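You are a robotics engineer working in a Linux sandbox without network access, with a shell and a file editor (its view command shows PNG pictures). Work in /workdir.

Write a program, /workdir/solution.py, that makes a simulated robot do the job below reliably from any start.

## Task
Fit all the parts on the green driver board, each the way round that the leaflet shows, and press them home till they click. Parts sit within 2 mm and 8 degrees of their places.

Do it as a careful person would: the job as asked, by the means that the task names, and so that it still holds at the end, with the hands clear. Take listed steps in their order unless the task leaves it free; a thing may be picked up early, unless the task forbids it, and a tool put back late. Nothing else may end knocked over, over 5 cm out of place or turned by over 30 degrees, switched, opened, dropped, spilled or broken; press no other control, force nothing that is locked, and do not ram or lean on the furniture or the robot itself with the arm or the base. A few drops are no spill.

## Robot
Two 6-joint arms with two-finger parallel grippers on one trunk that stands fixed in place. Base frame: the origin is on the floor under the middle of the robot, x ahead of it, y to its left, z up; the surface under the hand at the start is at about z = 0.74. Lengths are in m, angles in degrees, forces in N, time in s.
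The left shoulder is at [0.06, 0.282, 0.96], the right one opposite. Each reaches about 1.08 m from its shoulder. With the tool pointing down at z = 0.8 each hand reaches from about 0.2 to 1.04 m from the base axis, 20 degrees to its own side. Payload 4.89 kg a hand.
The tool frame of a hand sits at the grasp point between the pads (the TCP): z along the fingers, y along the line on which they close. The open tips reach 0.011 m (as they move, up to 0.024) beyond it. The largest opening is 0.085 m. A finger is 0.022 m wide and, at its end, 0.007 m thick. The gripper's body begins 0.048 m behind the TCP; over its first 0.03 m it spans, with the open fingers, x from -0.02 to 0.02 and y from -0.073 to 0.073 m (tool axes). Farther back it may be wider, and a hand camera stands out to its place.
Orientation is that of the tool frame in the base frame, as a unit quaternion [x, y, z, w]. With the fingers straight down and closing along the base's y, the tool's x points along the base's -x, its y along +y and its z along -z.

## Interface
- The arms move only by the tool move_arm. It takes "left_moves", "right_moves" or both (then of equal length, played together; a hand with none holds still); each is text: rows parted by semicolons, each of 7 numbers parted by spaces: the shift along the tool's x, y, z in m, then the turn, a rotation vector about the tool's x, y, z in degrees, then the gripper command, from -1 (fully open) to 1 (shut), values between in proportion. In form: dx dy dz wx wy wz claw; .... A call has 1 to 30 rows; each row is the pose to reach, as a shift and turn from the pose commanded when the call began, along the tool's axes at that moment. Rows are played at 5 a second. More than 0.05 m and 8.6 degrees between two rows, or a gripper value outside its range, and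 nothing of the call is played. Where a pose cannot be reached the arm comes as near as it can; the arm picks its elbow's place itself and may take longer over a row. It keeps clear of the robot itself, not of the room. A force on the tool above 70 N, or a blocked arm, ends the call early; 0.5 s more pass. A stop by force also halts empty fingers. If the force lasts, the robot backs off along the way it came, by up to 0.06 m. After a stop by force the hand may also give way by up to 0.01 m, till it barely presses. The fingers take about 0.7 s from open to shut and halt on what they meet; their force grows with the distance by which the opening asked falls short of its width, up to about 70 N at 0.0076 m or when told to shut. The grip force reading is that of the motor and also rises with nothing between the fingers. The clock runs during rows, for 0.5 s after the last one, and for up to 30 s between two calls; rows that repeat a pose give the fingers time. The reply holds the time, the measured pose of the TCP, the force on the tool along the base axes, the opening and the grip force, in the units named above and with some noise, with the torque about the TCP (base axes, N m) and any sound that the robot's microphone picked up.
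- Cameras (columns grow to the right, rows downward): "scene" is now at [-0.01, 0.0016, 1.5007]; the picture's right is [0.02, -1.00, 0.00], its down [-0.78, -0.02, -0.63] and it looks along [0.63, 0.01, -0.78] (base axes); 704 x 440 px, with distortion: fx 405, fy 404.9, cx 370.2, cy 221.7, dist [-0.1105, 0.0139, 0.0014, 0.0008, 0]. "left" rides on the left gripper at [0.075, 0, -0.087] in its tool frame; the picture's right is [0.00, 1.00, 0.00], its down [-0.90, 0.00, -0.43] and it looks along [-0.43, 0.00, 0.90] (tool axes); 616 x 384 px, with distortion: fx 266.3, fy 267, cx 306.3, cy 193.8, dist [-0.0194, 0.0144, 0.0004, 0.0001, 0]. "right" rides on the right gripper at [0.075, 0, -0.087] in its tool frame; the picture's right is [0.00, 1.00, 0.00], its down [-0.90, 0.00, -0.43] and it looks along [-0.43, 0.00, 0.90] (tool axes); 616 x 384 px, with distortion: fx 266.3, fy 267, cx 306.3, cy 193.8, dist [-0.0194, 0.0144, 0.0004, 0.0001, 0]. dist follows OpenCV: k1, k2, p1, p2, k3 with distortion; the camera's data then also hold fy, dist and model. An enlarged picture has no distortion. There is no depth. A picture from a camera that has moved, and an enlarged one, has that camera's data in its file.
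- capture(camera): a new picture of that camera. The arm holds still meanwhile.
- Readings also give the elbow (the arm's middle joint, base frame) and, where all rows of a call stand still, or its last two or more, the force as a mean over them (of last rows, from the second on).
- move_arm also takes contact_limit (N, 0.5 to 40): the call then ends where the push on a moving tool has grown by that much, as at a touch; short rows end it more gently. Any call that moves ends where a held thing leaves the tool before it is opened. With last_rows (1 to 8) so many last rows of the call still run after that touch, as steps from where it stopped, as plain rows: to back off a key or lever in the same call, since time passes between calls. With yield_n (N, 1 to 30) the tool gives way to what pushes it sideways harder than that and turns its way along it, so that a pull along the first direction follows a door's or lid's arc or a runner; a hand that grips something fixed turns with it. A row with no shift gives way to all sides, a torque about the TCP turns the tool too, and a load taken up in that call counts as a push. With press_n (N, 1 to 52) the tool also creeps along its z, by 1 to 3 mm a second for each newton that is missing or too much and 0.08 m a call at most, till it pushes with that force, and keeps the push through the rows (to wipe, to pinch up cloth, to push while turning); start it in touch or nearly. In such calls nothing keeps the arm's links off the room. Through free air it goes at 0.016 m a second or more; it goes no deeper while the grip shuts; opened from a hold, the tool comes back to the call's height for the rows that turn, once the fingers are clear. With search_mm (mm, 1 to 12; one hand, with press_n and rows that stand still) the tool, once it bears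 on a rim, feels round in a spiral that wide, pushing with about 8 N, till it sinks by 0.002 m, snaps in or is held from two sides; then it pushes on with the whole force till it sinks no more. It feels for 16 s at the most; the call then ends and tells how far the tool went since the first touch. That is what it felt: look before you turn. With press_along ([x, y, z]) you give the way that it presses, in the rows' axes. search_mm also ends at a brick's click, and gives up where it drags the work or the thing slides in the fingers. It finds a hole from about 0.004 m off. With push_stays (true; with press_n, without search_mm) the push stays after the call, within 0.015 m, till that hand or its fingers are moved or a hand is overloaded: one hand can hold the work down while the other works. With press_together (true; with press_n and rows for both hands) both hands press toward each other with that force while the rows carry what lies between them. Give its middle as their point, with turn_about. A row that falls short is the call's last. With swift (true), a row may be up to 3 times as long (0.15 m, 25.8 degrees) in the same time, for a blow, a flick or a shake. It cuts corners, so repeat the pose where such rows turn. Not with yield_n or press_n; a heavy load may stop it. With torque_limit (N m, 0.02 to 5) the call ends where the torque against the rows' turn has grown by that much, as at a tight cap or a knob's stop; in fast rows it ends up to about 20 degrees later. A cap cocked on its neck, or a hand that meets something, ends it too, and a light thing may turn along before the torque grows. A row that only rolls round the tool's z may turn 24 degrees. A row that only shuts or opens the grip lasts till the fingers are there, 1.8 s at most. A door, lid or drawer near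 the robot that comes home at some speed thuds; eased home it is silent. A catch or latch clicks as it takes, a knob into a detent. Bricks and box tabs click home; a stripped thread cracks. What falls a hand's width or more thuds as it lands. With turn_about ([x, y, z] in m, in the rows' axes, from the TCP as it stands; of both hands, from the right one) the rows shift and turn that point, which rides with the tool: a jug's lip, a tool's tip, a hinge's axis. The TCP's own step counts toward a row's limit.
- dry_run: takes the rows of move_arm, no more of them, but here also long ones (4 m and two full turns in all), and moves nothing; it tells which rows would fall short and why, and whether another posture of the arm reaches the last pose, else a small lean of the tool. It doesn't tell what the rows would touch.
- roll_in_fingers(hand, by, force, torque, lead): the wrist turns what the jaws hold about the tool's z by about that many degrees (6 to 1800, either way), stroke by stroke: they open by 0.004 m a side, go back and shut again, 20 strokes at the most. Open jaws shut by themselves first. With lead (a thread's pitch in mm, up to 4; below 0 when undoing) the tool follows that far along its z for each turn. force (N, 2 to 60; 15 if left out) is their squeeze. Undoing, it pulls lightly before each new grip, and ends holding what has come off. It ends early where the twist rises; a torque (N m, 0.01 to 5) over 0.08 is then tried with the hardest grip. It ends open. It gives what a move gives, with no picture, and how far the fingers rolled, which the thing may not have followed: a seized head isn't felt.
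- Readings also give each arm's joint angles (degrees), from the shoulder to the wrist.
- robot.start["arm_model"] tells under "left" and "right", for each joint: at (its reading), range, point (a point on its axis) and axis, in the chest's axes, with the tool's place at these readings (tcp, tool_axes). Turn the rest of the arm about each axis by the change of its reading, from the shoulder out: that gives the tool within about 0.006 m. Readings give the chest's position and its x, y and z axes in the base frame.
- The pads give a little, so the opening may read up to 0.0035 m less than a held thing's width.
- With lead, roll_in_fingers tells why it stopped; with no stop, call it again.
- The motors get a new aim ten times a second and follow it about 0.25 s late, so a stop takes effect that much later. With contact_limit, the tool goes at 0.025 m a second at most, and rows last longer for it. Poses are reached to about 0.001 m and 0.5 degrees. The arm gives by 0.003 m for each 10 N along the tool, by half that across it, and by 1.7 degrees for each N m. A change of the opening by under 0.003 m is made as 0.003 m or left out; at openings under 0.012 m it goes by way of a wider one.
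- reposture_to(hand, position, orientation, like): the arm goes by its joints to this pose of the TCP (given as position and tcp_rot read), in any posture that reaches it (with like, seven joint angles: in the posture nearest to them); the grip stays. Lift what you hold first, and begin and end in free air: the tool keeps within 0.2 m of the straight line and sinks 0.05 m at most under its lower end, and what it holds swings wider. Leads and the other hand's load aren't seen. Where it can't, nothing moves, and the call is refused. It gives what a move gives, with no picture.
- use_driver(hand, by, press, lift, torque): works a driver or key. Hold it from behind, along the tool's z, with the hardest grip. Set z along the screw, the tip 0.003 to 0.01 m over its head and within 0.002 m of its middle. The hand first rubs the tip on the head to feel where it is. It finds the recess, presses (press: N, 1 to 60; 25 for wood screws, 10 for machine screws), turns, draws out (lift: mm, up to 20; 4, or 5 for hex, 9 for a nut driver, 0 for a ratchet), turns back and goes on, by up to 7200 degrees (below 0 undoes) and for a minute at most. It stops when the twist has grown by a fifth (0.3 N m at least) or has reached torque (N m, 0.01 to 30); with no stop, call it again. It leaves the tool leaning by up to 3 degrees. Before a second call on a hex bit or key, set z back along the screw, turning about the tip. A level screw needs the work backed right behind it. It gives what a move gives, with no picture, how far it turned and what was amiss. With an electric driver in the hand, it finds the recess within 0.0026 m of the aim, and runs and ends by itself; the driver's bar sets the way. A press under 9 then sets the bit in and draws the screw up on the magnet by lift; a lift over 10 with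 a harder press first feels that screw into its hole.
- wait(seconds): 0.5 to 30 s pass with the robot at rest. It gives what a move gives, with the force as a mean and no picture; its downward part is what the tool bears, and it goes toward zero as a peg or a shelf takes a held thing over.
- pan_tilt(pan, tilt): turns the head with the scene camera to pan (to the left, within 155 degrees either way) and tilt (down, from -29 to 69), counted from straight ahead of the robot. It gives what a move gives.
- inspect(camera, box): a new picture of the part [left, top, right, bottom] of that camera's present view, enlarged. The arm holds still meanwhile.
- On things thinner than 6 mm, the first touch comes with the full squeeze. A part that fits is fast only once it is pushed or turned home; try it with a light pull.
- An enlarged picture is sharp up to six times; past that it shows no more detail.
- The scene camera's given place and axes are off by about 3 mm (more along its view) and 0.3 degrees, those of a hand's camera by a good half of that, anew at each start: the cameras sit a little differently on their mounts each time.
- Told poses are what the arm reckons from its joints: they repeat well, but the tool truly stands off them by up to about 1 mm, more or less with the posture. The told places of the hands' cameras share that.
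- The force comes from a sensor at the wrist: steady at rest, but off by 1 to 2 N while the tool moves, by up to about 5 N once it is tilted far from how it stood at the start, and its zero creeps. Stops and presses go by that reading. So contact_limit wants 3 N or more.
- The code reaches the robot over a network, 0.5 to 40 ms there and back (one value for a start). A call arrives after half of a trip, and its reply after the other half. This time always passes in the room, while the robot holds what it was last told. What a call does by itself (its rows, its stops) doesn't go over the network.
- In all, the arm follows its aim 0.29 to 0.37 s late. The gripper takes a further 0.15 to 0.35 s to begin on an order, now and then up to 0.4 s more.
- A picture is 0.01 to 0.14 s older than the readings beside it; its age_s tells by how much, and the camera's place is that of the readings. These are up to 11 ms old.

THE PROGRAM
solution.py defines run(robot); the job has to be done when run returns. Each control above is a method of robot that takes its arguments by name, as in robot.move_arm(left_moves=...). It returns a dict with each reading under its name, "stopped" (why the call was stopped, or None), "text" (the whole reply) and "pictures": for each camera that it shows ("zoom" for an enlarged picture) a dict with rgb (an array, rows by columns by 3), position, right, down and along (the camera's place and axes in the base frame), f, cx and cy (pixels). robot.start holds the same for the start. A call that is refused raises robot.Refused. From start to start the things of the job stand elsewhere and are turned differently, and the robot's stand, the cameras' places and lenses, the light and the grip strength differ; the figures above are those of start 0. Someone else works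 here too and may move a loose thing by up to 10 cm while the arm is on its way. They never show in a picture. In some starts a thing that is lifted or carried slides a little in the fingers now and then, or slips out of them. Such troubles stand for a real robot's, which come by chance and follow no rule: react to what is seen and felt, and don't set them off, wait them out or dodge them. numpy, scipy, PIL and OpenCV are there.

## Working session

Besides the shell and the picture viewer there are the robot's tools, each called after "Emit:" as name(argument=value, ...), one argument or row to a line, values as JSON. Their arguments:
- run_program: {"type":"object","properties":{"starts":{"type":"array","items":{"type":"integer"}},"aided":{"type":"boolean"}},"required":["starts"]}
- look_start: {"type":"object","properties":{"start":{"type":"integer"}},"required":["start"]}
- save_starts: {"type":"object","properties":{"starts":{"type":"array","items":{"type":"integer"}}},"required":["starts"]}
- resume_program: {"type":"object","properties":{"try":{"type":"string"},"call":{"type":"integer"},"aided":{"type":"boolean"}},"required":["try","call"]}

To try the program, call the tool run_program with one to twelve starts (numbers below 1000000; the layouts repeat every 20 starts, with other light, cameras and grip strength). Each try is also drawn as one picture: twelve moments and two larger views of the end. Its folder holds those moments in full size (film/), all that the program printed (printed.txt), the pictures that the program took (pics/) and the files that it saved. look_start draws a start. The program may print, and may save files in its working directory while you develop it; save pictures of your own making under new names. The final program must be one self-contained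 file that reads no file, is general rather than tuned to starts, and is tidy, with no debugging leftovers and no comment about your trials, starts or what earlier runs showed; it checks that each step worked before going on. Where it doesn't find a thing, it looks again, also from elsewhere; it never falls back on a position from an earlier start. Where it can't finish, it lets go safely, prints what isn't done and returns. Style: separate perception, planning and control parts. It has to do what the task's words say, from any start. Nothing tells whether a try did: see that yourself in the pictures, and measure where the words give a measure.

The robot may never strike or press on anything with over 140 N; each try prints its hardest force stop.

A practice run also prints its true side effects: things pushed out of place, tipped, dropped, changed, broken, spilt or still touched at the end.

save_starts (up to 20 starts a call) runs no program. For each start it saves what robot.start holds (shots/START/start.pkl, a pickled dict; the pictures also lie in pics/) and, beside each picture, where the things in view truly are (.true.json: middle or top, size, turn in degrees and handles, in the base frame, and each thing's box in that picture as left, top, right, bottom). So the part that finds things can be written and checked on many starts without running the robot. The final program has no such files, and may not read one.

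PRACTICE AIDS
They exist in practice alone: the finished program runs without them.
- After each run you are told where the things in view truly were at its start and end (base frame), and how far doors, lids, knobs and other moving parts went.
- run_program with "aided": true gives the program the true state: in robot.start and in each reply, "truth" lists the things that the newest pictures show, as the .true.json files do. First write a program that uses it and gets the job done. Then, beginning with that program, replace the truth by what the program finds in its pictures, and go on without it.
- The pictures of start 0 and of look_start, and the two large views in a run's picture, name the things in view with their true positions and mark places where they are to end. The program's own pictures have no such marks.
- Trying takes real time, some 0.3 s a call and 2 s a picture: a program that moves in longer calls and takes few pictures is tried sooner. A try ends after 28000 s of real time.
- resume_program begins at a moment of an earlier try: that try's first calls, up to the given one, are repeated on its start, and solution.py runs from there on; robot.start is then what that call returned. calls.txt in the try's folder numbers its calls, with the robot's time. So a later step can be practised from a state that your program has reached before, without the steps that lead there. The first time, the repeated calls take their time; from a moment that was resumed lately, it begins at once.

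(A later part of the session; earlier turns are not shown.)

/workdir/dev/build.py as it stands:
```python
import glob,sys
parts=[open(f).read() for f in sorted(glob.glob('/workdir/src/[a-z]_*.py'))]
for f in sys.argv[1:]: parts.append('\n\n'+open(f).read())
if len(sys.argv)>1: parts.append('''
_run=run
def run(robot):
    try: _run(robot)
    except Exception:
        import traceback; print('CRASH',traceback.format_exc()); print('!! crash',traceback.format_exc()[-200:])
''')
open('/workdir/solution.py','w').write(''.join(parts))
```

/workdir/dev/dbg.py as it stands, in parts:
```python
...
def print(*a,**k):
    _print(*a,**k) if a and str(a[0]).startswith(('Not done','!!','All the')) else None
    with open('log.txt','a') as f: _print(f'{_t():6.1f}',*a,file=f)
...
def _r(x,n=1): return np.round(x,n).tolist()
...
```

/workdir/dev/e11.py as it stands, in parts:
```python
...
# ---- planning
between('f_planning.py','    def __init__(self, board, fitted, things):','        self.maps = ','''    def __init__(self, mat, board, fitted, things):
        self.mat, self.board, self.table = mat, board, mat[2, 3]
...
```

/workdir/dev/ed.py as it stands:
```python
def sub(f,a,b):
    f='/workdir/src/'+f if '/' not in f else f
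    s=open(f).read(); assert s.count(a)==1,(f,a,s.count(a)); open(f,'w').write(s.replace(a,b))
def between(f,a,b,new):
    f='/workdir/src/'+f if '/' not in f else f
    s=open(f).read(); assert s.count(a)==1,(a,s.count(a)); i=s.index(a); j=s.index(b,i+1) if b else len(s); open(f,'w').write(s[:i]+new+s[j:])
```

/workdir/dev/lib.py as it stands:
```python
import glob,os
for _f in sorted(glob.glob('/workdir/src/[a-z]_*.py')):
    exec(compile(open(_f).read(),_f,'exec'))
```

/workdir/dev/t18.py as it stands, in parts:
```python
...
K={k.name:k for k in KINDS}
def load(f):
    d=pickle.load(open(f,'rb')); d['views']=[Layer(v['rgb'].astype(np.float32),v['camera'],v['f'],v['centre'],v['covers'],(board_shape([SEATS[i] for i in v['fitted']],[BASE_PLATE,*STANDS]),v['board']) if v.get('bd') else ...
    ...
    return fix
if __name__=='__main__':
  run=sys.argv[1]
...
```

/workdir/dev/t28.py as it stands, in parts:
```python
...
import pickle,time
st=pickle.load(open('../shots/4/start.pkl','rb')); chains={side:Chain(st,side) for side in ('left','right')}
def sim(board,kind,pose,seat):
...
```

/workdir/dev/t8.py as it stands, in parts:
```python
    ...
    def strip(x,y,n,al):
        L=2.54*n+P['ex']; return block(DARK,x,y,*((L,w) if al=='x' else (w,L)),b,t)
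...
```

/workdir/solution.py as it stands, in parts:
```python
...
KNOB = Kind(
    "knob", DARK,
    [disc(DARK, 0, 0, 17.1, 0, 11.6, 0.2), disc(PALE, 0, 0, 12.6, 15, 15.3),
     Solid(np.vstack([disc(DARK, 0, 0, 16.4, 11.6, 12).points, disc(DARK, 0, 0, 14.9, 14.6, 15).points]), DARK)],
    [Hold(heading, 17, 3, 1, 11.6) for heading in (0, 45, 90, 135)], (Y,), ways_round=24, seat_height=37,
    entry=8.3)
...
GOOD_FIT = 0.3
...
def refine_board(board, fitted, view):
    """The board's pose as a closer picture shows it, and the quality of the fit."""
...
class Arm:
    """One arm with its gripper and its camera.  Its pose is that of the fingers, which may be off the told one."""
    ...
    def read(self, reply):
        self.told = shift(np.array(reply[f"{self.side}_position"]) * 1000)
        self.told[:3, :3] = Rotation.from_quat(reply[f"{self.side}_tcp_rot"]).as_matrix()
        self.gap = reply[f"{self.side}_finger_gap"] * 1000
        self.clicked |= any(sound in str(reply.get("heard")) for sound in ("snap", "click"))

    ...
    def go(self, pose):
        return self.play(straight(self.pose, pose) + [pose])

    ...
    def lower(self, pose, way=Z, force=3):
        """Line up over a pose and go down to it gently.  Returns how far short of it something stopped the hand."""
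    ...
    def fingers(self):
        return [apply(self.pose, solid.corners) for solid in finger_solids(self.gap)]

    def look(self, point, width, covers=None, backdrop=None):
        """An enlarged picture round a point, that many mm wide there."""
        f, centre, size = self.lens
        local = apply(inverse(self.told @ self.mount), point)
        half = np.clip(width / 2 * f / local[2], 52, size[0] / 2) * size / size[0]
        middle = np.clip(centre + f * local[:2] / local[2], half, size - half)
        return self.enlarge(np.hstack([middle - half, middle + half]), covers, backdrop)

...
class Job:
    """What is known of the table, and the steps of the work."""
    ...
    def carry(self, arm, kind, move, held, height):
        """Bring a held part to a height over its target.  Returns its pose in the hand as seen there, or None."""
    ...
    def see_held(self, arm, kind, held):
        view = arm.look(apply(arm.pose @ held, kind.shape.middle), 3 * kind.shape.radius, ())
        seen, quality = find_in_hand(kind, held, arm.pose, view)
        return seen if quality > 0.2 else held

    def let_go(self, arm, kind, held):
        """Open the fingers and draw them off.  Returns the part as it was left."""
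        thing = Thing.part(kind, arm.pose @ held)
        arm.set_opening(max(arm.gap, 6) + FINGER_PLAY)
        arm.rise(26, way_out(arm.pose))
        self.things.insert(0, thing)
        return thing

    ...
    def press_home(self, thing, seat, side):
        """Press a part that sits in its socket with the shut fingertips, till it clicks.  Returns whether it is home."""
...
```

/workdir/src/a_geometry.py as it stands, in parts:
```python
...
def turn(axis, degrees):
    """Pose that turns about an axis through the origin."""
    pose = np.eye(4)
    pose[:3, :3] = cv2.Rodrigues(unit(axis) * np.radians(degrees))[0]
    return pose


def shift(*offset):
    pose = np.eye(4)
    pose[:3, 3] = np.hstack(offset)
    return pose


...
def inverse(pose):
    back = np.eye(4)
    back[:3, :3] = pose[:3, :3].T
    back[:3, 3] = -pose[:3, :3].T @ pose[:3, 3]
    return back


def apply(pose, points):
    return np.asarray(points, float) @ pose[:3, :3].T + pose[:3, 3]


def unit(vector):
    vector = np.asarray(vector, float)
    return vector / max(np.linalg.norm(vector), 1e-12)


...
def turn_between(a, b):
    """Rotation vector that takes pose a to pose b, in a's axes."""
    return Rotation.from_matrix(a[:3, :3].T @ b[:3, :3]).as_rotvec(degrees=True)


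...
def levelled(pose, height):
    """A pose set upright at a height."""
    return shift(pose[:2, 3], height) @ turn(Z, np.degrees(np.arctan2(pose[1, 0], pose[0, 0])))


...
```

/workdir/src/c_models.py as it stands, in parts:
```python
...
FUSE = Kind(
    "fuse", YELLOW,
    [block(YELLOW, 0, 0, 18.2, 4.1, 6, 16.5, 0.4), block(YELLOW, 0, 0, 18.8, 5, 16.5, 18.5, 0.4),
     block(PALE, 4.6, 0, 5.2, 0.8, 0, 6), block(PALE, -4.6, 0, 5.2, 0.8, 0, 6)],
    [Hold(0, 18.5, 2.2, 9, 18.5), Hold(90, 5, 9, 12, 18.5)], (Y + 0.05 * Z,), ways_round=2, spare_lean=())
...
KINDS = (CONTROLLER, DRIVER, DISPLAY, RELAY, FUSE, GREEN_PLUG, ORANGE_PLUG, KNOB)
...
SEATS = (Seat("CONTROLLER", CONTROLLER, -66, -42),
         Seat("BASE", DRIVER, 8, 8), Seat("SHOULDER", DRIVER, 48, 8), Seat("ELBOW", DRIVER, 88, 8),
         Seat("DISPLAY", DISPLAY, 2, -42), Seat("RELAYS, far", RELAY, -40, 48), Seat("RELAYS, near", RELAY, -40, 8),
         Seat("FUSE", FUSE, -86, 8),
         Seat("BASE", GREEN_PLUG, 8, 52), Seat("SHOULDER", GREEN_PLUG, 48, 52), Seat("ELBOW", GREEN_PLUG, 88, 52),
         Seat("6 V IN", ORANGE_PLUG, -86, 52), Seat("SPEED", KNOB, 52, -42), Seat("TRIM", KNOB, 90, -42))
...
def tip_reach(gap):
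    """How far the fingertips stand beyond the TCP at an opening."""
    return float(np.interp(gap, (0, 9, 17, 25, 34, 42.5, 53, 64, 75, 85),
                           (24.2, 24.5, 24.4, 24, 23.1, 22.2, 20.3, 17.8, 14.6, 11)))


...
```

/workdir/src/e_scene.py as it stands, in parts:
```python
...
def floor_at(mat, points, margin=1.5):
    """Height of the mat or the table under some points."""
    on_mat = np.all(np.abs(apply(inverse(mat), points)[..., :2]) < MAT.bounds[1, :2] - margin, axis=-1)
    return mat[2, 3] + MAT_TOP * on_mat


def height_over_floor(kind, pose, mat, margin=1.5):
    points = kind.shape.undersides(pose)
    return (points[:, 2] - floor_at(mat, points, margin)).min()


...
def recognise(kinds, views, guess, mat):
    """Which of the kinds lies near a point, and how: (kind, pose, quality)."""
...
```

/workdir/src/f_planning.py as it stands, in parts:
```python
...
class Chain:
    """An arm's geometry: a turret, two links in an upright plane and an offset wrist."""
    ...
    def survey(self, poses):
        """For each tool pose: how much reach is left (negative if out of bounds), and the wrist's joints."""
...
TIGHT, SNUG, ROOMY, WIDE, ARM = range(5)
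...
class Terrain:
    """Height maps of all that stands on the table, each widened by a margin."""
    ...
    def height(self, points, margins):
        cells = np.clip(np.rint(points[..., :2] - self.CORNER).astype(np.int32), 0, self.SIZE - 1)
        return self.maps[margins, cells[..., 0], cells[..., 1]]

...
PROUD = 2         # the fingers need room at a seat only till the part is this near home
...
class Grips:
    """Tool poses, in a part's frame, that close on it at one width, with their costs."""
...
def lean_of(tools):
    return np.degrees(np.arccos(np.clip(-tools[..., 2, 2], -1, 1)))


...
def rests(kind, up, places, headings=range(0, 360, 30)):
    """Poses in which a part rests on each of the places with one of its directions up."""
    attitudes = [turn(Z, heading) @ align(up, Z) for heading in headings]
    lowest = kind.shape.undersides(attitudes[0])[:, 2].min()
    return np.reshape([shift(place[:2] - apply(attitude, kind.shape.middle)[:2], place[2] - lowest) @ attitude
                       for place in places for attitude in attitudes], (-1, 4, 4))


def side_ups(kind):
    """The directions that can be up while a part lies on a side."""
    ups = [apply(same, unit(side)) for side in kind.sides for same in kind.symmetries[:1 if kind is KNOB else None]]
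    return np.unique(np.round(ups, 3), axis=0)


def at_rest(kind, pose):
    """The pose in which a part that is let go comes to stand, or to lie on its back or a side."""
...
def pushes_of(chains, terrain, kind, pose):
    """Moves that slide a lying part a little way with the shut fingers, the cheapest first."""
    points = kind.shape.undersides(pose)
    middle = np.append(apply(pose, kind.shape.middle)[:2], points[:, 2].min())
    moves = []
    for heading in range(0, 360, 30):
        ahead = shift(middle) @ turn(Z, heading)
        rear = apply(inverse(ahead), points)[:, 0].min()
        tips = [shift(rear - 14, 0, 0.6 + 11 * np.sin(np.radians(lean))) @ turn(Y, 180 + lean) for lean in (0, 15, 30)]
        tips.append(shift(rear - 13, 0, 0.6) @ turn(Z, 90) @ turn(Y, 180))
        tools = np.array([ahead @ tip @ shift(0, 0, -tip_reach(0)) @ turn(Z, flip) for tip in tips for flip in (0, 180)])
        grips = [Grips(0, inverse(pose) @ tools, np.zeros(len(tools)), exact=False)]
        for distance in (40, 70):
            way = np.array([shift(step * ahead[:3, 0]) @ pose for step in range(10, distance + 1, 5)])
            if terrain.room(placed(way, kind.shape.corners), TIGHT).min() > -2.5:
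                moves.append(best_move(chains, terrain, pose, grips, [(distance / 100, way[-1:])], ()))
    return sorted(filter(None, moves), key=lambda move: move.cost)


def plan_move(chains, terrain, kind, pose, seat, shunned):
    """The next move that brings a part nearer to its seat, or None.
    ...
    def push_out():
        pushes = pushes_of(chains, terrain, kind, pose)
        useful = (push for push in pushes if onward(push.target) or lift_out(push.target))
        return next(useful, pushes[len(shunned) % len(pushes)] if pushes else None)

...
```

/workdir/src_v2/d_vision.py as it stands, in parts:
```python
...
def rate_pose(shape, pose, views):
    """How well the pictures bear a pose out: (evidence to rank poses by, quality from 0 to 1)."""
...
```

```bash
cd /workdir/dev; cat > t34.py <<'E'
from util import *
import pickle,time,sys
st=pickle.load(open('../shots/4/start.pkl','rb')); chains={side:Chain(st,side) for side in ('left','right')}
def sim(board,kind,pose,seat,tag=''):
    out=[]; shun=[]
    for i in range(8):
        t=time.process_time(); m=plan_move(chains,Terrain(board,board,SEATS[:SEATS.index(seat)],[]),kind,pose,seat,shun)
        out.append('NONE' if m is None else '%s w%.0f%s %d/%d c%.1f (%.0f,%.0f) z%.1f %.0fs'%(m.side[0],m.width,'' if m.exact else 'L',lean_of(pose@m.grip),lean_of(m.target@m.grip),m.cost,*apply(inverse(board)@m.target,kind.shape.middle)[:2],m.target[2,2],time.process_time()-t))
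        if m is None or m.seats: break
        if m.width==0: shun.append(m)
        pose=at_rest(kind,m.target)
    print(tag,kind.name,' | '.join(out),'' if m and m.seats else '  <<<<<<<< FAIL',flush=True)
if __name__=='__main__':
    board=shift(660,100,740)@turn(Z,-90)
    for p in ((-305,48,8),(-297,100,8),(-325,20,0)):
        for h in range(0,180,30): sim(board,FUSE,rests(FUSE,unit(FUSE.sides[0]),apply(board,[p]),[h])[0],SEATS[7],str((p,h)))
E
python t34.py & cat > t35.py <<'E'
from util import *
import pickle,glob,sys,time
from t18 import load,K
np.set_printoptions(suppress=True,precision=2)
for run in sys.argv[1:]:
  for run in glob.glob('../runs/'+run):
    mat=pickle.load(open(sorted(glob.glob(run+'/d*survey.pkl'))[0],'rb'))['board']; n=0; T=0
    for f in sorted(glob.glob(run+'/d*rec_*.pkl')):
        d=load(f); old=K[d['kind']]; V=d['views']; e0,q0=rate_pose(old.shape,d['pose'],V); n+=1
        t=time.process_time(); kind,pose,q=recognise([k for k in KINDS if k.colour==old.colour],V,d['guess'],mat); T+=time.process_time()-t
        ang=min(np.linalg.norm(turn_between(d['pose']@s,pose)) for s in kind.symmetries)
        if kind is not old or ang>6 or q<0.5: print(f[12:-4],'old %.0f %.2f'%(e0,q0),d['pose'][2,:3],'new',kind.name,'%.0f %.2f'%rate_pose(kind.shape,pose,V),pose[2,:3],'ang %.0f'%ang,'room %.1f'%height_over_floor(kind,pose,mat),apply(inverse(mat)@pose,kind.shape.middle).round(),flush=True)
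    print(run,n,T/n)
E
python t35.py 013_start7 013_start12 013_start4 > ../tmp/t35.txt; wait; cat ../tmp/t35.txt
```

```text
((-305, 48, 8), 0) fuse l w18 57/29 c3.4 (-86,8) z1.0 0s 
((-305, 48, 8), 30) fuse l w18 57/29 c3.2 (-86,8) z1.0 0s 
((-305, 48, 8), 60) fuse l w0L 15/15 c0.5 (-265,48) z0.0 0s | l w18 42/45 c3.7 (-86,8) z1.0 0s 
((-305, 48, 8), 90) fuse l w0L 15/15 c0.9 (-235,48) z0.0 1s | l w18 37/50 c3.6 (-86,8) z1.0 0s 
((-305, 48, 8), 120) fuse l w0L 15/15 c0.5 (-265,48) z0.0 1s | l w18 7/7 c2.0 (-210,-215) z0.0 0s | l w18 42/45 c3.7 (-86,8) z1.0 0s 
((-305, 48, 8), 150) fuse l w18 27/27 c2.7 (-140,-215) z0.0 0s | l w18 47/40 c3.7 (-86,8) z1.0 0s 
((-297, 100, 8), 0) fuse l w18 57/29 c3.4 (-86,8) z1.0 0s 
((-297, 100, 8), 30) fuse l w18 37/50 c4.1 (-86,8) z1.0 0s 
((-297, 100, 8), 60) fuse l w0L 15/15 c0.5 (-257,100) z0.0 1s | l w18 2/2 c0.9 (-210,-215) z0.0 0s | l w18 57/29 c3.5 (-86,8) z1.0 0s 
((-297, 100, 8), 90) fuse l w0L 15/15 c0.5 (-257,100) z0.0 1s | l w18 2/2 c0.9 (-210,-215) z0.0 0s | l w18 57/29 c3.4 (-86,8) z1.0 0s 
((-297, 100, 8), 120) fuse l w0L 15/15 c0.5 (-257,100) z0.0 1s | l w18 2/2 c0.9 (-210,-215) z0.0 0s | l w18 47/40 c3.7 (-86,8) z1.0 0s 
((-297, 100, 8), 150) fuse l w18 17/17 c2.6 (-140,-215) z0.0 1s | l w18 47/40 c3.7 (-86,8) z1.0 0s 
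((-325, 20, 0), 0) fuse l w18 47/40 c3.8 (-86,8) z1.0 0s 
((-325, 20, 0), 30) fuse NONE   <<<<<<<< FAIL
((-325, 20, 0), 60) fuse NONE   <<<<<<<< FAIL
((-325, 20, 0), 90) fuse NONE   <<<<<<<< FAIL
((-325, 20, 0), 120) fuse NONE   <<<<<<<< FAIL
((-325, 20, 0), 150) fuse NONE   <<<<<<<< FAIL
start7/d112_rec_knob old 167 0.34 [-0.    0.77 -0.64] new knob 187 0.75 [0. 1. 0.] ang 91 room -0.7 [ 267. -208.    8.]
start7/d116_rec_knob old -78 0.07 [-0.    0.98 -0.19] new knob -105 0.03 [0.   1.   0.05] ang 16 room 34.0 [-24.  44.  51.]
start7/d117_rec_knob old -81 0.02 [0.   0.99 0.12] new knob -85 0.07 [-0.    0.36  0.93] ang 62 room 1.1 [16. 76. 19.]
start7/d118_rec_knob old -89 0.01 [-0.    0.3   0.95] new knob -85 0.03 [-0.    0.25  0.97] ang 3 room 39.7 [-81.  63.  57.]
start7/d119_rec_knob old -83 0.03 [-0.    1.    0.06] new knob -86 0.03 [ 0.    0.76 -0.65] ang 79 room 0.5 [-39.  47.  19.]
start7/d120_rec_knob old 18 0.32 [ 0.    0.98 -0.21] new knob 19 0.44 [ 0.  1. -0.] ang 21 room -3.5 [164.  60.  13.]
start7/d124_rec_knob old -81 0.05 [-0.    0.7  -0.71] new knob -108 0.01 [ 0.    1.   -0.09] ang 62 room 34.4 [-25.  45.  51.]
start7/d125_rec_knob old -88 0.05 [0.   1.   0.01] new knob -91 0.06 [-0.  0.  1.] ang 89 room 3.4 [24. 75. 19.]
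start7/d126_rec_knob old -87 0.05 [-0.    0.72  0.7 ] new knob -70 0.01 [-0.    0.2   0.98] ang 36 room 40.3 [-85.  64.  57.]
start7/d127_rec_knob old -76 0.07 [0.   0.99 0.12] new knob -88 0.04 [-0.    1.   -0.06] ang 109 room -2.0 [-39.  43.  15.]
start7/d128_rec_knob old 21 0.29 [-0.    0.91 -0.42] new knob 19 0.31 [0.   1.   0.06] ang 81 room -15.5 [211.  65.   2.]
start7/d129_rec_knob old 172 0.43 [-0.    0.85 -0.53] new knob 188 0.77 [-0.  1.  0.] ang 37 room -0.7 [ 267. -208.    8.]
start7/d133_rec_knob old -76 0.08 [-0.    0.99 -0.17] new knob -106 0.02 [0.   0.99 0.13] ang 18 room 34.0 [-24.  44.  51.]
start7/d134_rec_knob old -77 0.07 [0.   1.   0.02] new knob -90 0.00 [-0.    0.97  0.24] ang 52 room 0.4 [19. 72. 18.]
start7/d135_rec_knob old -101 0.01 [0.   0.18 0.98] new knob -64 0.03 [-0.    0.29  0.96] ang 7 room 39.3 [-86.  63.  57.]
start7/d136_rec_knob old -88 0.04 [-0.    1.   -0.02] new knob -85 0.03 [-0.    0.71 -0.71] ang 80 room 1.4 [-39.  47.  20.]
start7/d137_rec_knob old 15 0.23 [ 0.    0.93 -0.37] new knob 18 0.30 [0.   1.   0.06] ang 73 room -15.4 [211.  65.   2.]
start7/d138_rec_knob old 24 0.35 [-0.    0.91 -0.42] new knob 23 0.37 [ 0.    0.76 -0.64] ang 84 room -6.9 [164.  60.  12.]
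start7/d142_rec_knob old -81 0.07 [ 0.    0.98 -0.21] new knob -112 0.01 [ 0.    1.   -0.08] ang 79 room 35.6 [-26.  45.  52.]
start7/d143_rec_knob old -81 0.06 [0.   0.98 0.21] new knob -83 0.06 [0. 1. 0.] ang 12 room -2.7 [17. 75. 14.]
start7/d144_rec_knob old -87 0.03 [0.   0.3  0.95] new knob -69 0.02 [0.   0.18 0.98] ang 8 room 40.0 [-86.  64.  57.]
start7/d145_rec_knob old -88 0.02 [ 0.    0.79 -0.61] new knob -87 0.02 [-0.    0.56 -0.83] ang 21 room 1.0 [-39.  48.  19.]
start7/d146_rec_knob old 18 0.43 [ 0.    1.   -0.04] new knob 21 0.38 [-0.    0.77 -0.64] ang 89 room -6.5 [164.  60.  12.]
start7/d148_rec_knob old 12 0.30 [ 0.    0.86 -0.51] new knob 27 0.40 [-0.    0.92 -0.38] ang 90 room -6.2 [215.  61.  11.]
start7/d152_rec_knob old -80 0.05 [ 0.    0.71 -0.7 ] new knob -114 0.00 [ 0.    1.   -0.08] ang 62 room 35.9 [-26.  44.  53.]
start7/d153_rec_knob old -77 0.05 [-0.    1.    0.02] new knob -85 0.08 [-0.    0.31  0.95] ang 71 room 0.6 [17. 76. 19.]
start7/d154_rec_knob old -92 0.05 [0.   0.67 0.74] new knob -74 0.01 [0.   0.18 0.98] ang 35 room 39.8 [-85.  64.  57.]
start7/d155_rec_knob old -101 0.00 [-0.    1.    0.09] new knob -101 0.00 [0. 1. 0.] ang 5 room -2.7 [-89.   3.  14.]
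start7/d156_rec_knob old 21 0.35 [-0.    0.98 -0.2 ] new knob 21 0.43 [ 0.  1. -0.] ang 21 room -3.4 [164.  60.  13.]
start7/d160_rec_knob old -75 0.08 [-0.    0.99 -0.17] new knob -107 0.00 [ 0.    1.   -0.09] ang 80 room 34.5 [-25.  45.  51.]
start7/d161_rec_knob old -77 0.05 [ 0.    1.   -0.07] new knob -88 0.01 [-0.  1.  0.] ang 134 room -2.6 [20. 74. 14.]
start7/d162_rec_knob old -91 0.03 [0.   0.28 0.96] new knob -66 0.03 [0.   0.3  0.95] ang 5 room 38.6 [-86.  63.  56.]
start7/d163_rec_knob old -76 0.07 [ 0.    0.93 -0.36] new knob -87 0.02 [ 0.    0.55 -0.83] ang 101 room 1.0 [-39.  48.  19.]
start7/d164_rec_knob old 20 0.26 [ 0.    0.93 -0.37] new knob 20 0.29 [0.   1.   0.06] ang 83 room -15.0 [211.  65.   2.]
start7/d165_rec_knob old 21 0.35 [-0.    0.97 -0.25] new knob 22 0.46 [-0.    1.    0.02] ang 24 room -3.2 [164.  60.  14.]
start7/d169_rec_knob old -77 0.06 [-0.    0.68 -0.73] new knob -80 0.04 [ 0.    0.87 -0.5 ] ang 100 room -3.4 [-40.  47.  15.]
start7/d170_rec_knob old -76 0.04 [-0.    0.99  0.13] new knob -87 0.01 [-0.    0.94 -0.35] ang 46 room -2.5 [15. 77. 15.]
start7/d171_rec_knob old -86 0.03 [0.   0.34 0.94] new knob -90 0.03 [-0.    0.33  0.94] ang 2 room 38.3 [-80.  62.  56.]
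start7/d172_rec_knob old -85 0.03 [ 0.    0.82 -0.57] new knob -84 0.03 [ 0.    0.78 -0.62] ang 4 room -3.2 [-39.  46.  15.]
start7/d173_rec_knob old 18 0.32 [-0.    0.98 -0.21] new knob 19 0.43 [-0.    1.    0.01] ang 22 room -3.8 [163.  60.  13.]
start7/d177_rec_knob old -85 0.05 [-0.    0.76 -0.64] new knob -106 0.01 [ 0.    1.   -0.09] ang 65 room 34.7 [-25.  44.  52.]
start7/d178_rec_knob old -81 0.05 [-0.    0.98  0.18] new knob -82 0.08 [0.   0.28 0.96] ang 64 room 0.9 [16. 76. 19.]
start7/d179_rec_knob old -72 0.01 [-0.15 -0.08  0.99] new knob -70 0.01 [0.04 0.12 0.99] ang 6 room 40.8 [-86.  64.  57.]
start7/d180_rec_knob old -87 0.04 [-0.    1.   -0.04] new knob -88 0.02 [ 0.    0.71 -0.71] ang 85 room 1.7 [-39.  47.  20.]
start7/d181_rec_knob old 16 0.35 [-0.    0.77 -0.64] new knob 19 0.29 [-0.    1.    0.07] ang 92 room -14.7 [211.  65.   2.]
start7/d182_rec_knob old 24 0.25 [-0.    0.68 -0.73] new knob 27 0.30 [-0.   1.   0.1] ang 71 room -12.0 [262.  63.   5.]
start7/d184_rec_knob old 22 0.35 [-0.    0.99 -0.17] new knob 19 0.40 [ 0.  1. -0.] ang 20 room -3.4 [164.  60.  13.]
start7/d188_rec_knob old -80 0.07 [ 0.    0.95 -0.3 ] new knob -106 0.02 [0.   1.   0.05] ang 23 room 34.6 [-25.  44.  52.]
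start7/d189_rec_knob old -79 0.04 [0.   0.99 0.13] new knob -94 0.05 [ 0.    1.   -0.03] ang 91 room -2.7 [26. 75. 14.]
start7/d190_rec_knob old -85 0.02 [ 0.15 -0.06  0.99] new knob -70 0.02 [-0.    0.25  0.97] ang 9 room 40.5 [-85.  63.  58.]
start7/d191_rec_knob old -78 0.07 [0.   0.99 0.14] new knob -85 0.03 [ 0.    0.76 -0.66] ang 50 room 1.4 [-39.  47.  20.]
start7/d192_rec_knob old 21 0.35 [-0.    0.98 -0.19] new knob 19 0.44 [-0.  1. -0.] ang 20 room -3.4 [164.  60.  13.]
start7/d196_rec_knob old -82 0.06 [-0.    0.96 -0.26] new knob -107 0.01 [ 0.    1.   -0.08] ang 76 room 34.4 [-25.  45.  51.]
start7/d197_rec_knob old -81 0.04 [-0.    1.    0.09] new knob -82 0.08 [-0.    0.25  0.97] ang 71 room 1.2 [16. 76. 19.]
start7/d198_rec_knob old -97 0.01 [0.17 0.01 0.99] new knob -68 0.02 [0.   0.28 0.96] ang 9 room 39.6 [-86.  63.  57.]
start7/d199_rec_knob old -84 0.02 [-0.    0.56 -0.83] new knob -83 0.02 [ 0.    0.71 -0.71] ang 13 room 1.7 [-40.  47.  20.]
start7/d200_rec_knob old 21 0.36 [ 0.    0.98 -0.19] new knob 22 0.46 [-0.    1.    0.03] ang 21 room -3.5 [164.  60.  13.]
start7/d204_rec_knob old -76 0.08 [ 0.    0.98 -0.2 ] new knob -107 0.02 [0.   1.   0.06] ang 16 room 34.1 [-25.  44.  51.]
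start7/d205_rec_knob old -78 0.05 [0.   0.99 0.14] new knob -86 0.10 [-0.    1.    0.05] ang 88 room 18.9 [ 9. 75. 36.]
start7/d206_rec_knob old -96 0.02 [-0.    0.24  0.97] new knob -89 0.02 [0.   0.72 0.7 ] ang 38 room 26.4 [-90.  67.  46.]
start7/d207_rec_knob old -105 0.00 [0.   1.   0.09] new knob -105 0.00 [0.   1.   0.09] ang 1 room -3.5 [-89.   4.  14.]
start7/d208_rec_knob old 19 0.32 [-0.    0.98 -0.19] new knob 21 0.47 [ 0.  1. -0.] ang 20 room -3.3 [163.  60.  13.]
start7/d212_rec_knob old -80 0.07 [-0.    0.97 -0.24] new knob -107 0.02 [-0.    1.    0.06] ang 20 room 34.1 [-25.  43.  51.]
start7/d213_rec_knob old -80 0.04 [0.   1.   0.06] new knob -85 0.05 [0.   1.   0.07] ang 1 room -2.7 [19. 75. 14.]
start7/d214_rec_knob old -93 0.04 [-0.    0.68  0.74] new knob -79 0.01 [-0.    1.    0.07] ang 49 room 37.1 [-88.  65.  54.]
start7/d215_rec_knob old -86 0.04 [-0.    1.   -0.09] new knob -86 0.03 [ 0.    0.95 -0.3 ] ang 134 room 1.6 [-41.  47.  19.]
start7/d216_rec_knob old 20 0.35 [-0.    0.99 -0.17] new knob 17 0.43 [-0.  1. -0.] ang 19 room -3.5 [164.  60.  13.]
start7/d220_rec_knob old -78 0.05 [-0.    0.24 -0.97] new knob -110 0.02 [0.   0.99 0.13] ang 94 room 34.2 [-25.  44.  52.]
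start7/d221_rec_knob old -80 0.05 [0.   0.99 0.1 ] new knob -86 0.05 [-0.  1.  0.] ang 6 room -3.1 [19. 76. 13.]
start7/d222_rec_knob old -96 0.01 [0.   0.22 0.98] new knob -72 0.02 [0.   0.17 0.98] ang 3 room 39.0 [-86.  64.  56.]
start7/d223_rec_knob old -81 0.03 [ 0.    0.55 -0.83] new knob -88 0.02 [-0.    0.58 -0.81] ang 6 room 2.0 [-39.  49.  20.]
start7/d224_rec_knob old 20 0.36 [-0.    0.98 -0.18] new knob 20 0.36 [-0.    0.98 -0.18] ang 0 room -7.5 [162.  61.  10.]
start7/d228_rec_knob old -76 0.06 [ 0.    0.73 -0.68] new knob -104 0.02 [-0.    0.99  0.13] ang 135 room 34.6 [-24.  44.  52.]
start7/d229_rec_knob old -81 0.05 [ 0.    0.99 -0.12] new knob -87 0.07 [-0.    0.23  0.97] ang 84 room 1.3 [16. 75. 19.]
start7/d230_rec_knob old -85 0.01 [-0.    0.99 -0.15] new knob -66 0.02 [-0.    0.28  0.96] ang 83 room 40.1 [-86.  62.  58.]
start7/d231_rec_knob old -86 0.03 [-0.    0.84 -0.54] new knob -85 0.04 [-0.06  0.13 -0.99] ang 58 room -1.6 [-39.  49.  15.]
start7/d232_rec_knob old 13 0.32 [-0.    0.76 -0.65] new knob 18 0.27 [-0.    1.    0.07] ang 92 room -15.1 [211.  65.   2.]
start7/d233_rec_knob old 19 0.31 [-0.    0.76 -0.65] new knob 25 0.28 [0.   1.   0.09] ang 94 room -14.5 [263.  64.   3.]
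start7/d236_rec_knob old 20 0.35 [-0.    0.98 -0.18] new knob 18 0.41 [ 0.  1. -0.] ang 20 room -3.5 [164.  60.  13.]
start7/d240_rec_knob old -76 0.12 [ 0.    0.87 -0.49] new knob -106 0.02 [0.   1.   0.07] ang 92 room 34.4 [-24.  44.  51.]
start7/d241_rec_knob old -77 0.04 [0.   1.   0.08] new knob -92 0.01 [-0.    0.99 -0.12] ang 134 room -3.4 [21. 73. 14.]
start7/d242_rec_knob old -102 0.00 [-0.07  0.13 -0.99] new knob -93 0.02 [0.   0.27 0.96] ang 171 room 38.7 [-79.  62.  56.]
start7/d243_rec_knob old -80 0.07 [0.   0.99 0.14] new knob -86 0.02 [-0.    0.71 -0.71] ang 54 room 1.5 [-39.  47.  20.]
start7/d244_rec_knob old 22 0.37 [-0.    0.97 -0.24] new knob 20 0.44 [-0.  1. -0.] ang 23 room -2.9 [164.  60.  14.]
start7/d248_rec_knob old -78 0.07 [ 0.    0.99 -0.15] new knob -110 0.00 [-0.    1.   -0.08] ang 82 room 36.0 [-25.  44.  53.]
start7/d249_rec_knob old -74 0.04 [-0.    0.99  0.12] new knob -84 0.04 [0.   1.   0.07] ang 3 room -1.9 [19. 75. 15.]
start7/d250_rec_knob old -85 0.01 [-0.    0.99 -0.12] new knob -65 0.03 [0.   0.27 0.96] ang 82 room 38.8 [-86.  63.  56.]
start7/d251_rec_knob old -83 0.06 [-0.    1.    0.09] new knob -85 0.02 [-0.    0.53 -0.85] ang 64 room 1.6 [-39.  48.  20.]
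start7/d252_rec_knob old 168 0.31 [-0.    0.73 -0.69] new knob 188 0.77 [-0.    1.    0.01] ang 92 room -0.3 [ 267. -208.    8.]
start7/d254_rec_knob old 18 0.33 [-0.    0.98 -0.19] new knob 20 0.45 [-0.  1.  0.] ang 20 room -3.7 [163.  60.  13.]
start7/d258_rec_knob old -80 0.07 [-0.    0.97 -0.26] new knob -108 0.02 [0.  1.  0.1] ang 23 room 34.4 [-25.  44.  52.]
start7/d259_rec_knob old -81 0.04 [0.   0.99 0.15] new knob -91 0.01 [0.   1.   0.07] ang 40 room -2.9 [23. 72. 14.]
start7/d260_rec_knob old -74 0.02 [ 0.06 -0.14  0.99] new knob -67 0.03 [0.   0.27 0.96] ang 10 room 39.7 [-86.  63.  57.]
start7/d261_rec_knob old -80 0.06 [0.   0.99 0.12] new knob -104 0.03 [-0.    0.25 -0.97] ang 102 room 1.9 [-39.  49.  19.]
start7/d262_rec_knob old 9 0.29 [-0.    0.86 -0.52] new knob 19 0.29 [-0.    1.    0.08] ang 84 room -15.4 [211.  64.   2.]
start7/d271_rec_knob old -72 0.06 [-0.    0.98 -0.2 ] new knob -91 0.03 [-0.    0.69 -0.72] ang 47 room -3.0 [-39.  49.  15.]
start7/d272_rec_knob old -77 0.05 [-0.    1.    0.04] new knob -80 0.06 [-0.  1.  0.] ang 3 room -2.2 [19. 75. 14.]
start7/d273_rec_knob old -93 0.01 [0.   0.21 0.98] new knob -84 0.00 [ 0.    0.99 -0.17] ang 88 room 38.7 [-87.  63.  56.]
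start7/d274_rec_knob old -76 0.05 [-0.    0.22 -0.98] new knob -77 0.03 [ 0.    0.55 -0.83] ang 26 room 2.0 [-40.  49.  20.]
start7/d275_rec_knob old 8 0.32 [ 0.    0.98 -0.18] new knob 15 0.39 [ 0.    0.99 -0.11] ang 71 room -9.3 [163.  63.   8.]
start7/d279_rec_knob old -76 0.06 [ 0.    0.96 -0.28] new knob -110 0.02 [0.   0.99 0.12] ang 25 room 34.0 [-24.  44.  51.]
start7/d280_rec_knob old -80 0.03 [0.   0.99 0.14] new knob -86 0.07 [-0.    0.3   0.95] ang 65 room 1.1 [16. 76. 19.]
start7/d281_rec_knob old -93 0.04 [-0.    0.67  0.74] new knob -82 0.01 [-0.    0.99  0.12] ang 49 room 35.9 [-87.  65.  53.]
start7/d282_rec_knob old -77 0.06 [-0.    0.99  0.11] new knob -77 0.03 [ 0.    0.57 -0.82] ang 63 room 0.7 [-40.  49.  19.]
start7/d283_rec_knob old 6 0.28 [-0.    0.67 -0.74] new knob 12 0.29 [0.   1.   0.07] ang 63 room -15.2 [211.  65.   2.]
start7/d284_rec_knob old 10 0.34 [-0.    0.98 -0.18] new knob 11 0.43 [-0.  1. -0.] ang 20 room -3.2 [164.  60.  13.]
start7/d288_rec_knob old -73 0.04 [ 0.    0.24 -0.97] new knob -115 0.00 [ 0.    1.   -0.08] ang 72 room 36.1 [-26.  45.  53.]
start7/d289_rec_knob old -74 0.04 [-0.    0.99  0.12] new knob -80 0.05 [-0.    0.83  0.55] ang 116 room -3.5 [21. 78. 16.]
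start7/d290_rec_knob old -82 0.01 [-0.    0.99  0.15] new knob -67 0.02 [-0.    0.26  0.97] ang 70 room 40.3 [-85.  63.  58.]
start7/d291_rec_knob old -76 0.07 [-0.    1.    0.09] new knob -81 0.02 [-0.    0.54 -0.84] ang 64 room 2.3 [-40.  49.  21.]
start7/d292_rec_knob old 5 0.30 [-0.    0.86 -0.51] new knob 11 0.30 [-0.    1.    0.07] ang 84 room -16.1 [211.  65.   1.]
start7/d293_rec_knob old 8 0.32 [ 0.    0.98 -0.19] new knob 12 0.45 [ 0.  1. -0.] ang 21 room -3.3 [164.  60.  13.]
start7/d297_rec_knob old -69 0.11 [-0.    0.88 -0.48] new knob -112 0.02 [0.   1.   0.06] ang 91 room 34.7 [-25.  44.  52.]
start7/d298_rec_knob old -81 0.03 [-0.    1.    0.06] new knob -79 0.04 [0.   1.   0.08] ang 2 room -2.2 [17. 75. 15.]
start7/d299_rec_knob old -71 0.02 [-0.04  0.16  0.99] new knob -67 0.02 [-0.    0.26  0.97] ang 8 room 39.3 [-85.  63.  57.]
start7/d300_rec_knob old -78 0.02 [ 0.    0.58 -0.81] new knob -78 0.02 [ 0.    0.57 -0.82] ang 1 room 1.5 [-40.  49.  20.]
start7/d301_rec_knob old 5 0.21 [-0.    0.96 -0.28] new knob 13 0.30 [0.   1.   0.06] ang 75 room -15.2 [211.  65.   2.]
start7/d302_rec_knob old 5 0.25 [ 0.    0.64 -0.77] new knob 20 0.31 [-0.    1.    0.07] ang 92 room -14.9 [263.  64.   2.]
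../runs/013_start7 139 1.6219070918345315
start12/d066_rec_driver old 23 0.47 [0.18 0.   0.98] new driver 62 0.64 [0. 0. 1.] ang 11 room -1.0 [  71. -214.   10.]
start12/d076_rec_driver old 18 0.48 [0.23 0.01 0.97] new driver 64 0.66 [-0.  0.  1.] ang 14 room -0.2 [  71. -214.   11.]
start12/d086_rec_driver old 29 0.55 [0.23 0.   0.97] new driver 77 0.74 [-0.  0.  1.] ang 13 room -0.5 [  71. -214.   10.]
start12/d092_rec_driver old -1 0.44 [-0.21 -0.01  0.98] new driver 46 0.65 [0. 0. 1.] ang 12 room -1.1 [ 141. -215.   10.]
start12/d103_rec_driver old 5 0.46 [-0.21 -0.01  0.98] new driver 49 0.66 [0. 0. 1.] ang 12 room -1.2 [ 140. -214.   10.]
start12/d296_rec_knob old -49 0.11 [-0.    0.64  0.77] new knob -50 0.10 [-0.    0.63  0.78] ang 1 room -17.4 [ 304. -152.    2.]
../runs/013_start12 40 1.9953999906500002
start4/d016_rec_relay old 134 0.46 [ 0.3  -0.03  0.95] new controller 488 0.69 [-0.01  0.01  1.  ] ang 91 room -1.0 [-211. -237.    6.]
start4/d222_rec_knob old 11 0.30 [-0.    0.82 -0.58] new knob 7 0.37 [ 0.    0.97 -0.25] ang 58 room -1.6 [-200.   61.   16.]
start4/d226_rec_knob old -119 0.05 [-0.    0.65  0.76] new knob -98 0.01 [-0.  1. -0.] ang 81 room -2.5 [-18.  70.  14.]
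start4/d227_rec_knob old -128 0.02 [-0.    0.99  0.1 ] new knob -129 0.02 [0.   0.99 0.14] ang 5 room 41.8 [-55.  21.  59.]
start4/d228_rec_knob old -74 0.09 [0.   0.64 0.77] new knob -71 0.10 [-0.    0.65  0.76] ang 10 room 57.1 [31. 41. 76.]
start4/d229_rec_knob old -68 0.06 [0.   0.99 0.14] new knob -84 0.08 [0.   0.51 0.86] ang 88 room 24.2 [-87.  67.  43.]
../runs/013_start4 40 2.1429325918750024
```

```bash
cd /workdir/dev; cat > e12.py <<'E'
from ed import *
between('f_planning.py','        tips = [shift(rear - 14','        grips = [Grips(0','''        tools = np.array([ahead @ shift(rear - 14, 0, 0.6 + 11 * np.sin(np.radians(abs(lean)))) @ turn(Z, roll)
                          @ turn(Y, 180 + lean) @ shift(0, 0, -tip_reach(0))
                          for roll in range(0, 360, 90) for lean in (-30, -15, 0, 15, 30)])
''')
sub('f_planning.py','for distance in (40, 70):','for distance in (40, 70, 140, 240):')
sub('f_planning.py','[(distance / 100, way[-1:])], ()))','[(distance / 100, way[-1:])], ()))')
sub('f_planning.py','''        return next(useful, pushes[len(shunned) % len(pushes)] if pushes else None)''','''        return next(useful, None)''')
E
python e12.py; cat > t36.py <<'E'
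from t34 import *
rng=np.random.default_rng(int(sys.argv[1]))
if sys.argv[1]=='0':
    board=shift(660,100,740)@turn(Z,-90)
    for p in ((-325,20,0),(-305,48,8)):
        for h in (60,90): sim(board,FUSE,rests(FUSE,unit(FUSE.sides[0]),apply(board,[p]),[h])[0],SEATS[7],str((p,h)))
import io,contextlib
n=0;t0=time.time()
while time.time()-t0<400:
    board=shift(rng.uniform(610,760),rng.uniform(-45,105),740)@turn(Z,-90)
    seat=SEATS[rng.choice([0,1,3,4,5,6,7,8,10,11,12,13])]; k=seat.kind
    ups=[Z]*3*bool(k.spare_lean)+[unit(k.back)]+list(side_ups(k))[:2]; up=ups[rng.integers(len(ups))]
    p=np.array([rng.uniform(-315,315),rng.uniform(-240,140),0]); p[2]=floor_at(board,apply(board,p))-740
    pose=rests(k,up,apply(board,[p]),[rng.uniform(0,360)])[0]
    T=Terrain(board,board,[],[]); c=apply(pose,k.shape.corners)
    if T.height(c,SNUG).max()>740+p[2]+.1 or T.height(c,TIGHT).min()<740+p[2]-.1: continue
    b=io.StringIO()
    with contextlib.redirect_stdout(b): sim(board,k,pose,seat,'b%d,%d p%d,%d up%s'%(*board[:2,3],*p[:2],up.round(1)))
    n+=1; s=b.getvalue()
    if 'FAIL' in s or s.count('|')>2 or 'w0' in s: print(s[:260].strip(),flush=True)
print(n)
E
python t36.py 0 > ../tmp/a.txt & python t36.py 1 > ../tmp/b.txt; wait; cat ../tmp/a.txt ../tmp/b.txt | head -50
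```

```text
((-325, 20, 0), 60) fuse l w0L 15/15 c3.3 (-325,-220) z0.0 1s | l w18 2/2 c0.8 (-280,-215) z0.0 0s | l w18 57/29 c3.5 (-86,8) z1.0 0s 
((-325, 20, 0), 90) fuse l w0L 15/15 c3.3 (-325,-220) z0.0 1s | l w18 2/2 c0.7 (-280,-215) z0.0 0s | l w18 57/29 c3.5 (-86,8) z1.0 0s 
((-305, 48, 8), 60) fuse l w0L 15/15 c0.5 (-265,48) z0.0 1s | l w18 42/45 c3.7 (-86,8) z1.0 0s 
((-305, 48, 8), 90) fuse l w0L 15/15 c0.9 (-235,48) z0.0 1s | l w18 37/50 c3.6 (-86,8) z1.0 0s 
b616,64 p-297,33 up[ 0.  0. -1.] driver l w16 4/4 c0.6 (-210,-156) z-1.0 2s | l w21 50/23 c1.4 (-210,-215) z-0.3 1s | l w21 61/33 c4.0 (-210,-215) z1.0 0s | r w9 0/0 c1.1 (88,8) z1.0 0s
b692,10 p-304,-177 up[-0. -1.  0.] fuse NONE   <<<<<<<< FAIL
b617,53 p-274,48 up[0. 1. 0.] fuse l w0L 14/14 c0.5 (-255,14) z0.0 1s | l w18 42/45 c3.6 (-86,8) z1.0 0s
b632,86 p-115,-209 up[-0.1  0.  -1. ] controller l w18 0/0 c0.2 (-140,-156) z-1.0 2s | l w18 0/0 c0.2 (-140,-147) z-1.0 2s | r w18 49/65 c5.1 (-0,-215) z0.3 3s | l w18 0/0 c0.3 (-68,-42) z1.0 0s
b674,-16 p-180,-3 up[ 0.  0. -1.] display l w28 0/0 c1.0 (-210,-155) z-1.0 1s | l w28 60/40 c3.9 (-210,-215) z0.2 0s | l w28 54/25 c1.1 (-210,-215) z1.0 0s | l w28 0/0 c0.7 (2,-42) z1.0 0s
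b758,-44 p-202,110 up[ 0.  0. -1.] display l w28 0/0 c1.1 (-210,-155) z-1.0 1s | l w28 60/40 c3.9 (-210,-215) z0.2 0s | l w28 54/25 c1.1 (-210,-215) z1.0 0s | l w28 0/0 c0.6 (2,-42) z1.0 0s
b720,-13 p16,-175 up[-0. -1.  0.] fuse NONE   <<<<<<<< FAIL
638
b706,55 p-268,-42 up[ 0. -1.  0.] orange plug l w20L 25/25 c1.5 (-280,-215) z0.0 1s | l w10 0/0 c0.1 (-280,-215) z0.0 1s | l w10 30/59 c2.3 (-280,-215) z1.0 0s | l w10 0/0 c0.5 (-86,52) z1.0 0s
b733,57 p114,-107 up[ 0.  0. -1.] display r w28 0/0 c1.1 (140,-155) z-1.0 1s | r w28 60/40 c3.9 (140,-215) z0.2 0s | r w28 49/29 c1.2 (140,-215) z1.0 0s | r w28 0/0 c0.6 (2,-42) z1.0 0s
b660,6 p-80,101 up[ 0.  0. -1.] display l w28 0/0 c1.1 (-140,-155) z-1.0 1s | l w28 60/40 c3.8 (-140,-215) z0.2 0s | l w28 49/29 c1.1 (-140,-215) z1.0 0s | l w28 0/0 c0.6 (2,-42) z1.0 0s
b619,100 p-146,65 up[ 0.  0. -1.] display l w28 0/0 c1.0 (-140,-155) z-1.0 1s | l w28 60/40 c4.1 (-140,-215) z0.2 2s | l w28 54/25 c1.1 (-140,-215) z1.0 0s | l w28 0/0 c0.7 (2,-42) z1.0 0s
680
```

```bash
cd /workdir/dev; cat > e13.py <<'E'
from ed import *
sub('f_planning.py','''        return next(useful, None)''','''        return next(useful, pushes[len(shunned) % len(pushes)] if pushes else None)''')
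E
python e13.py; cat > x3.py <<'E'
def _insert(self, arm, seat, move, held):
    kind = seat.kind
    way_round = inverse(self.board @ shift(PROUD * Z) @ seat.pose) @ move.target
    held = self.carry(arm, kind, move, held, kind.entry + 4)
    if held is None:
        return False
    covers = arm.fingers() + [apply(arm.pose @ held, kind.shape.points)]
    view = arm.look(apply(self.board, seat.pose[:3, 3]), 130, covers)
    board, quality = refine_board(self.board, self.fitted, view)
    if quality > GOOD_FIT:
        self.board = levelled(board, self.mat[2, 3])
    tool = self.board @ seat.pose @ way_round @ inverse(held)
    arm.clicked = False
    if kind is not KNOB and seat not in _PROBED:
        _PROBED.append(seat); out=[]
        for d in [(0,0),(.6,0),(-.6,0),(0,.6),(0,-.6),(1.2,0),(-1.2,0),(0,1.2),(0,-1.2)]:
            t=shift(*d,0)@tool
            Arm.lower.__wrapped__(arm,shift(3.2*Z)@t,force=3)
            out.append(_r(arm.pose[:3,3]-t[:3,3],1))
            arm.go(shift(8.5*Z)@t)
        print('  PROBE',out,'toolx',_r(tool[:2,0]))
        self.see_held(arm,kind,held)
        refine_board(self.board, self.fitted, arm.look(apply(self.board, seat.pose[:3, 3]), 130, arm.fingers() + [apply(arm.pose @ held, kind.shape.points)]))
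    short = arm.lower(tool, force=5)
    thing = self.let_go(arm, kind, held)
    if arm.clicked:
        self.things.remove(thing)
        return True
    return self.press_home(thing, seat, arm.side)
_PROBED=[]
Job.insert=_insert
E
python build.py dbg.py x3.py; python -c "
import ast;ast.parse(open('/workdir/solution.py').read())"
```

```text
(no output)
```

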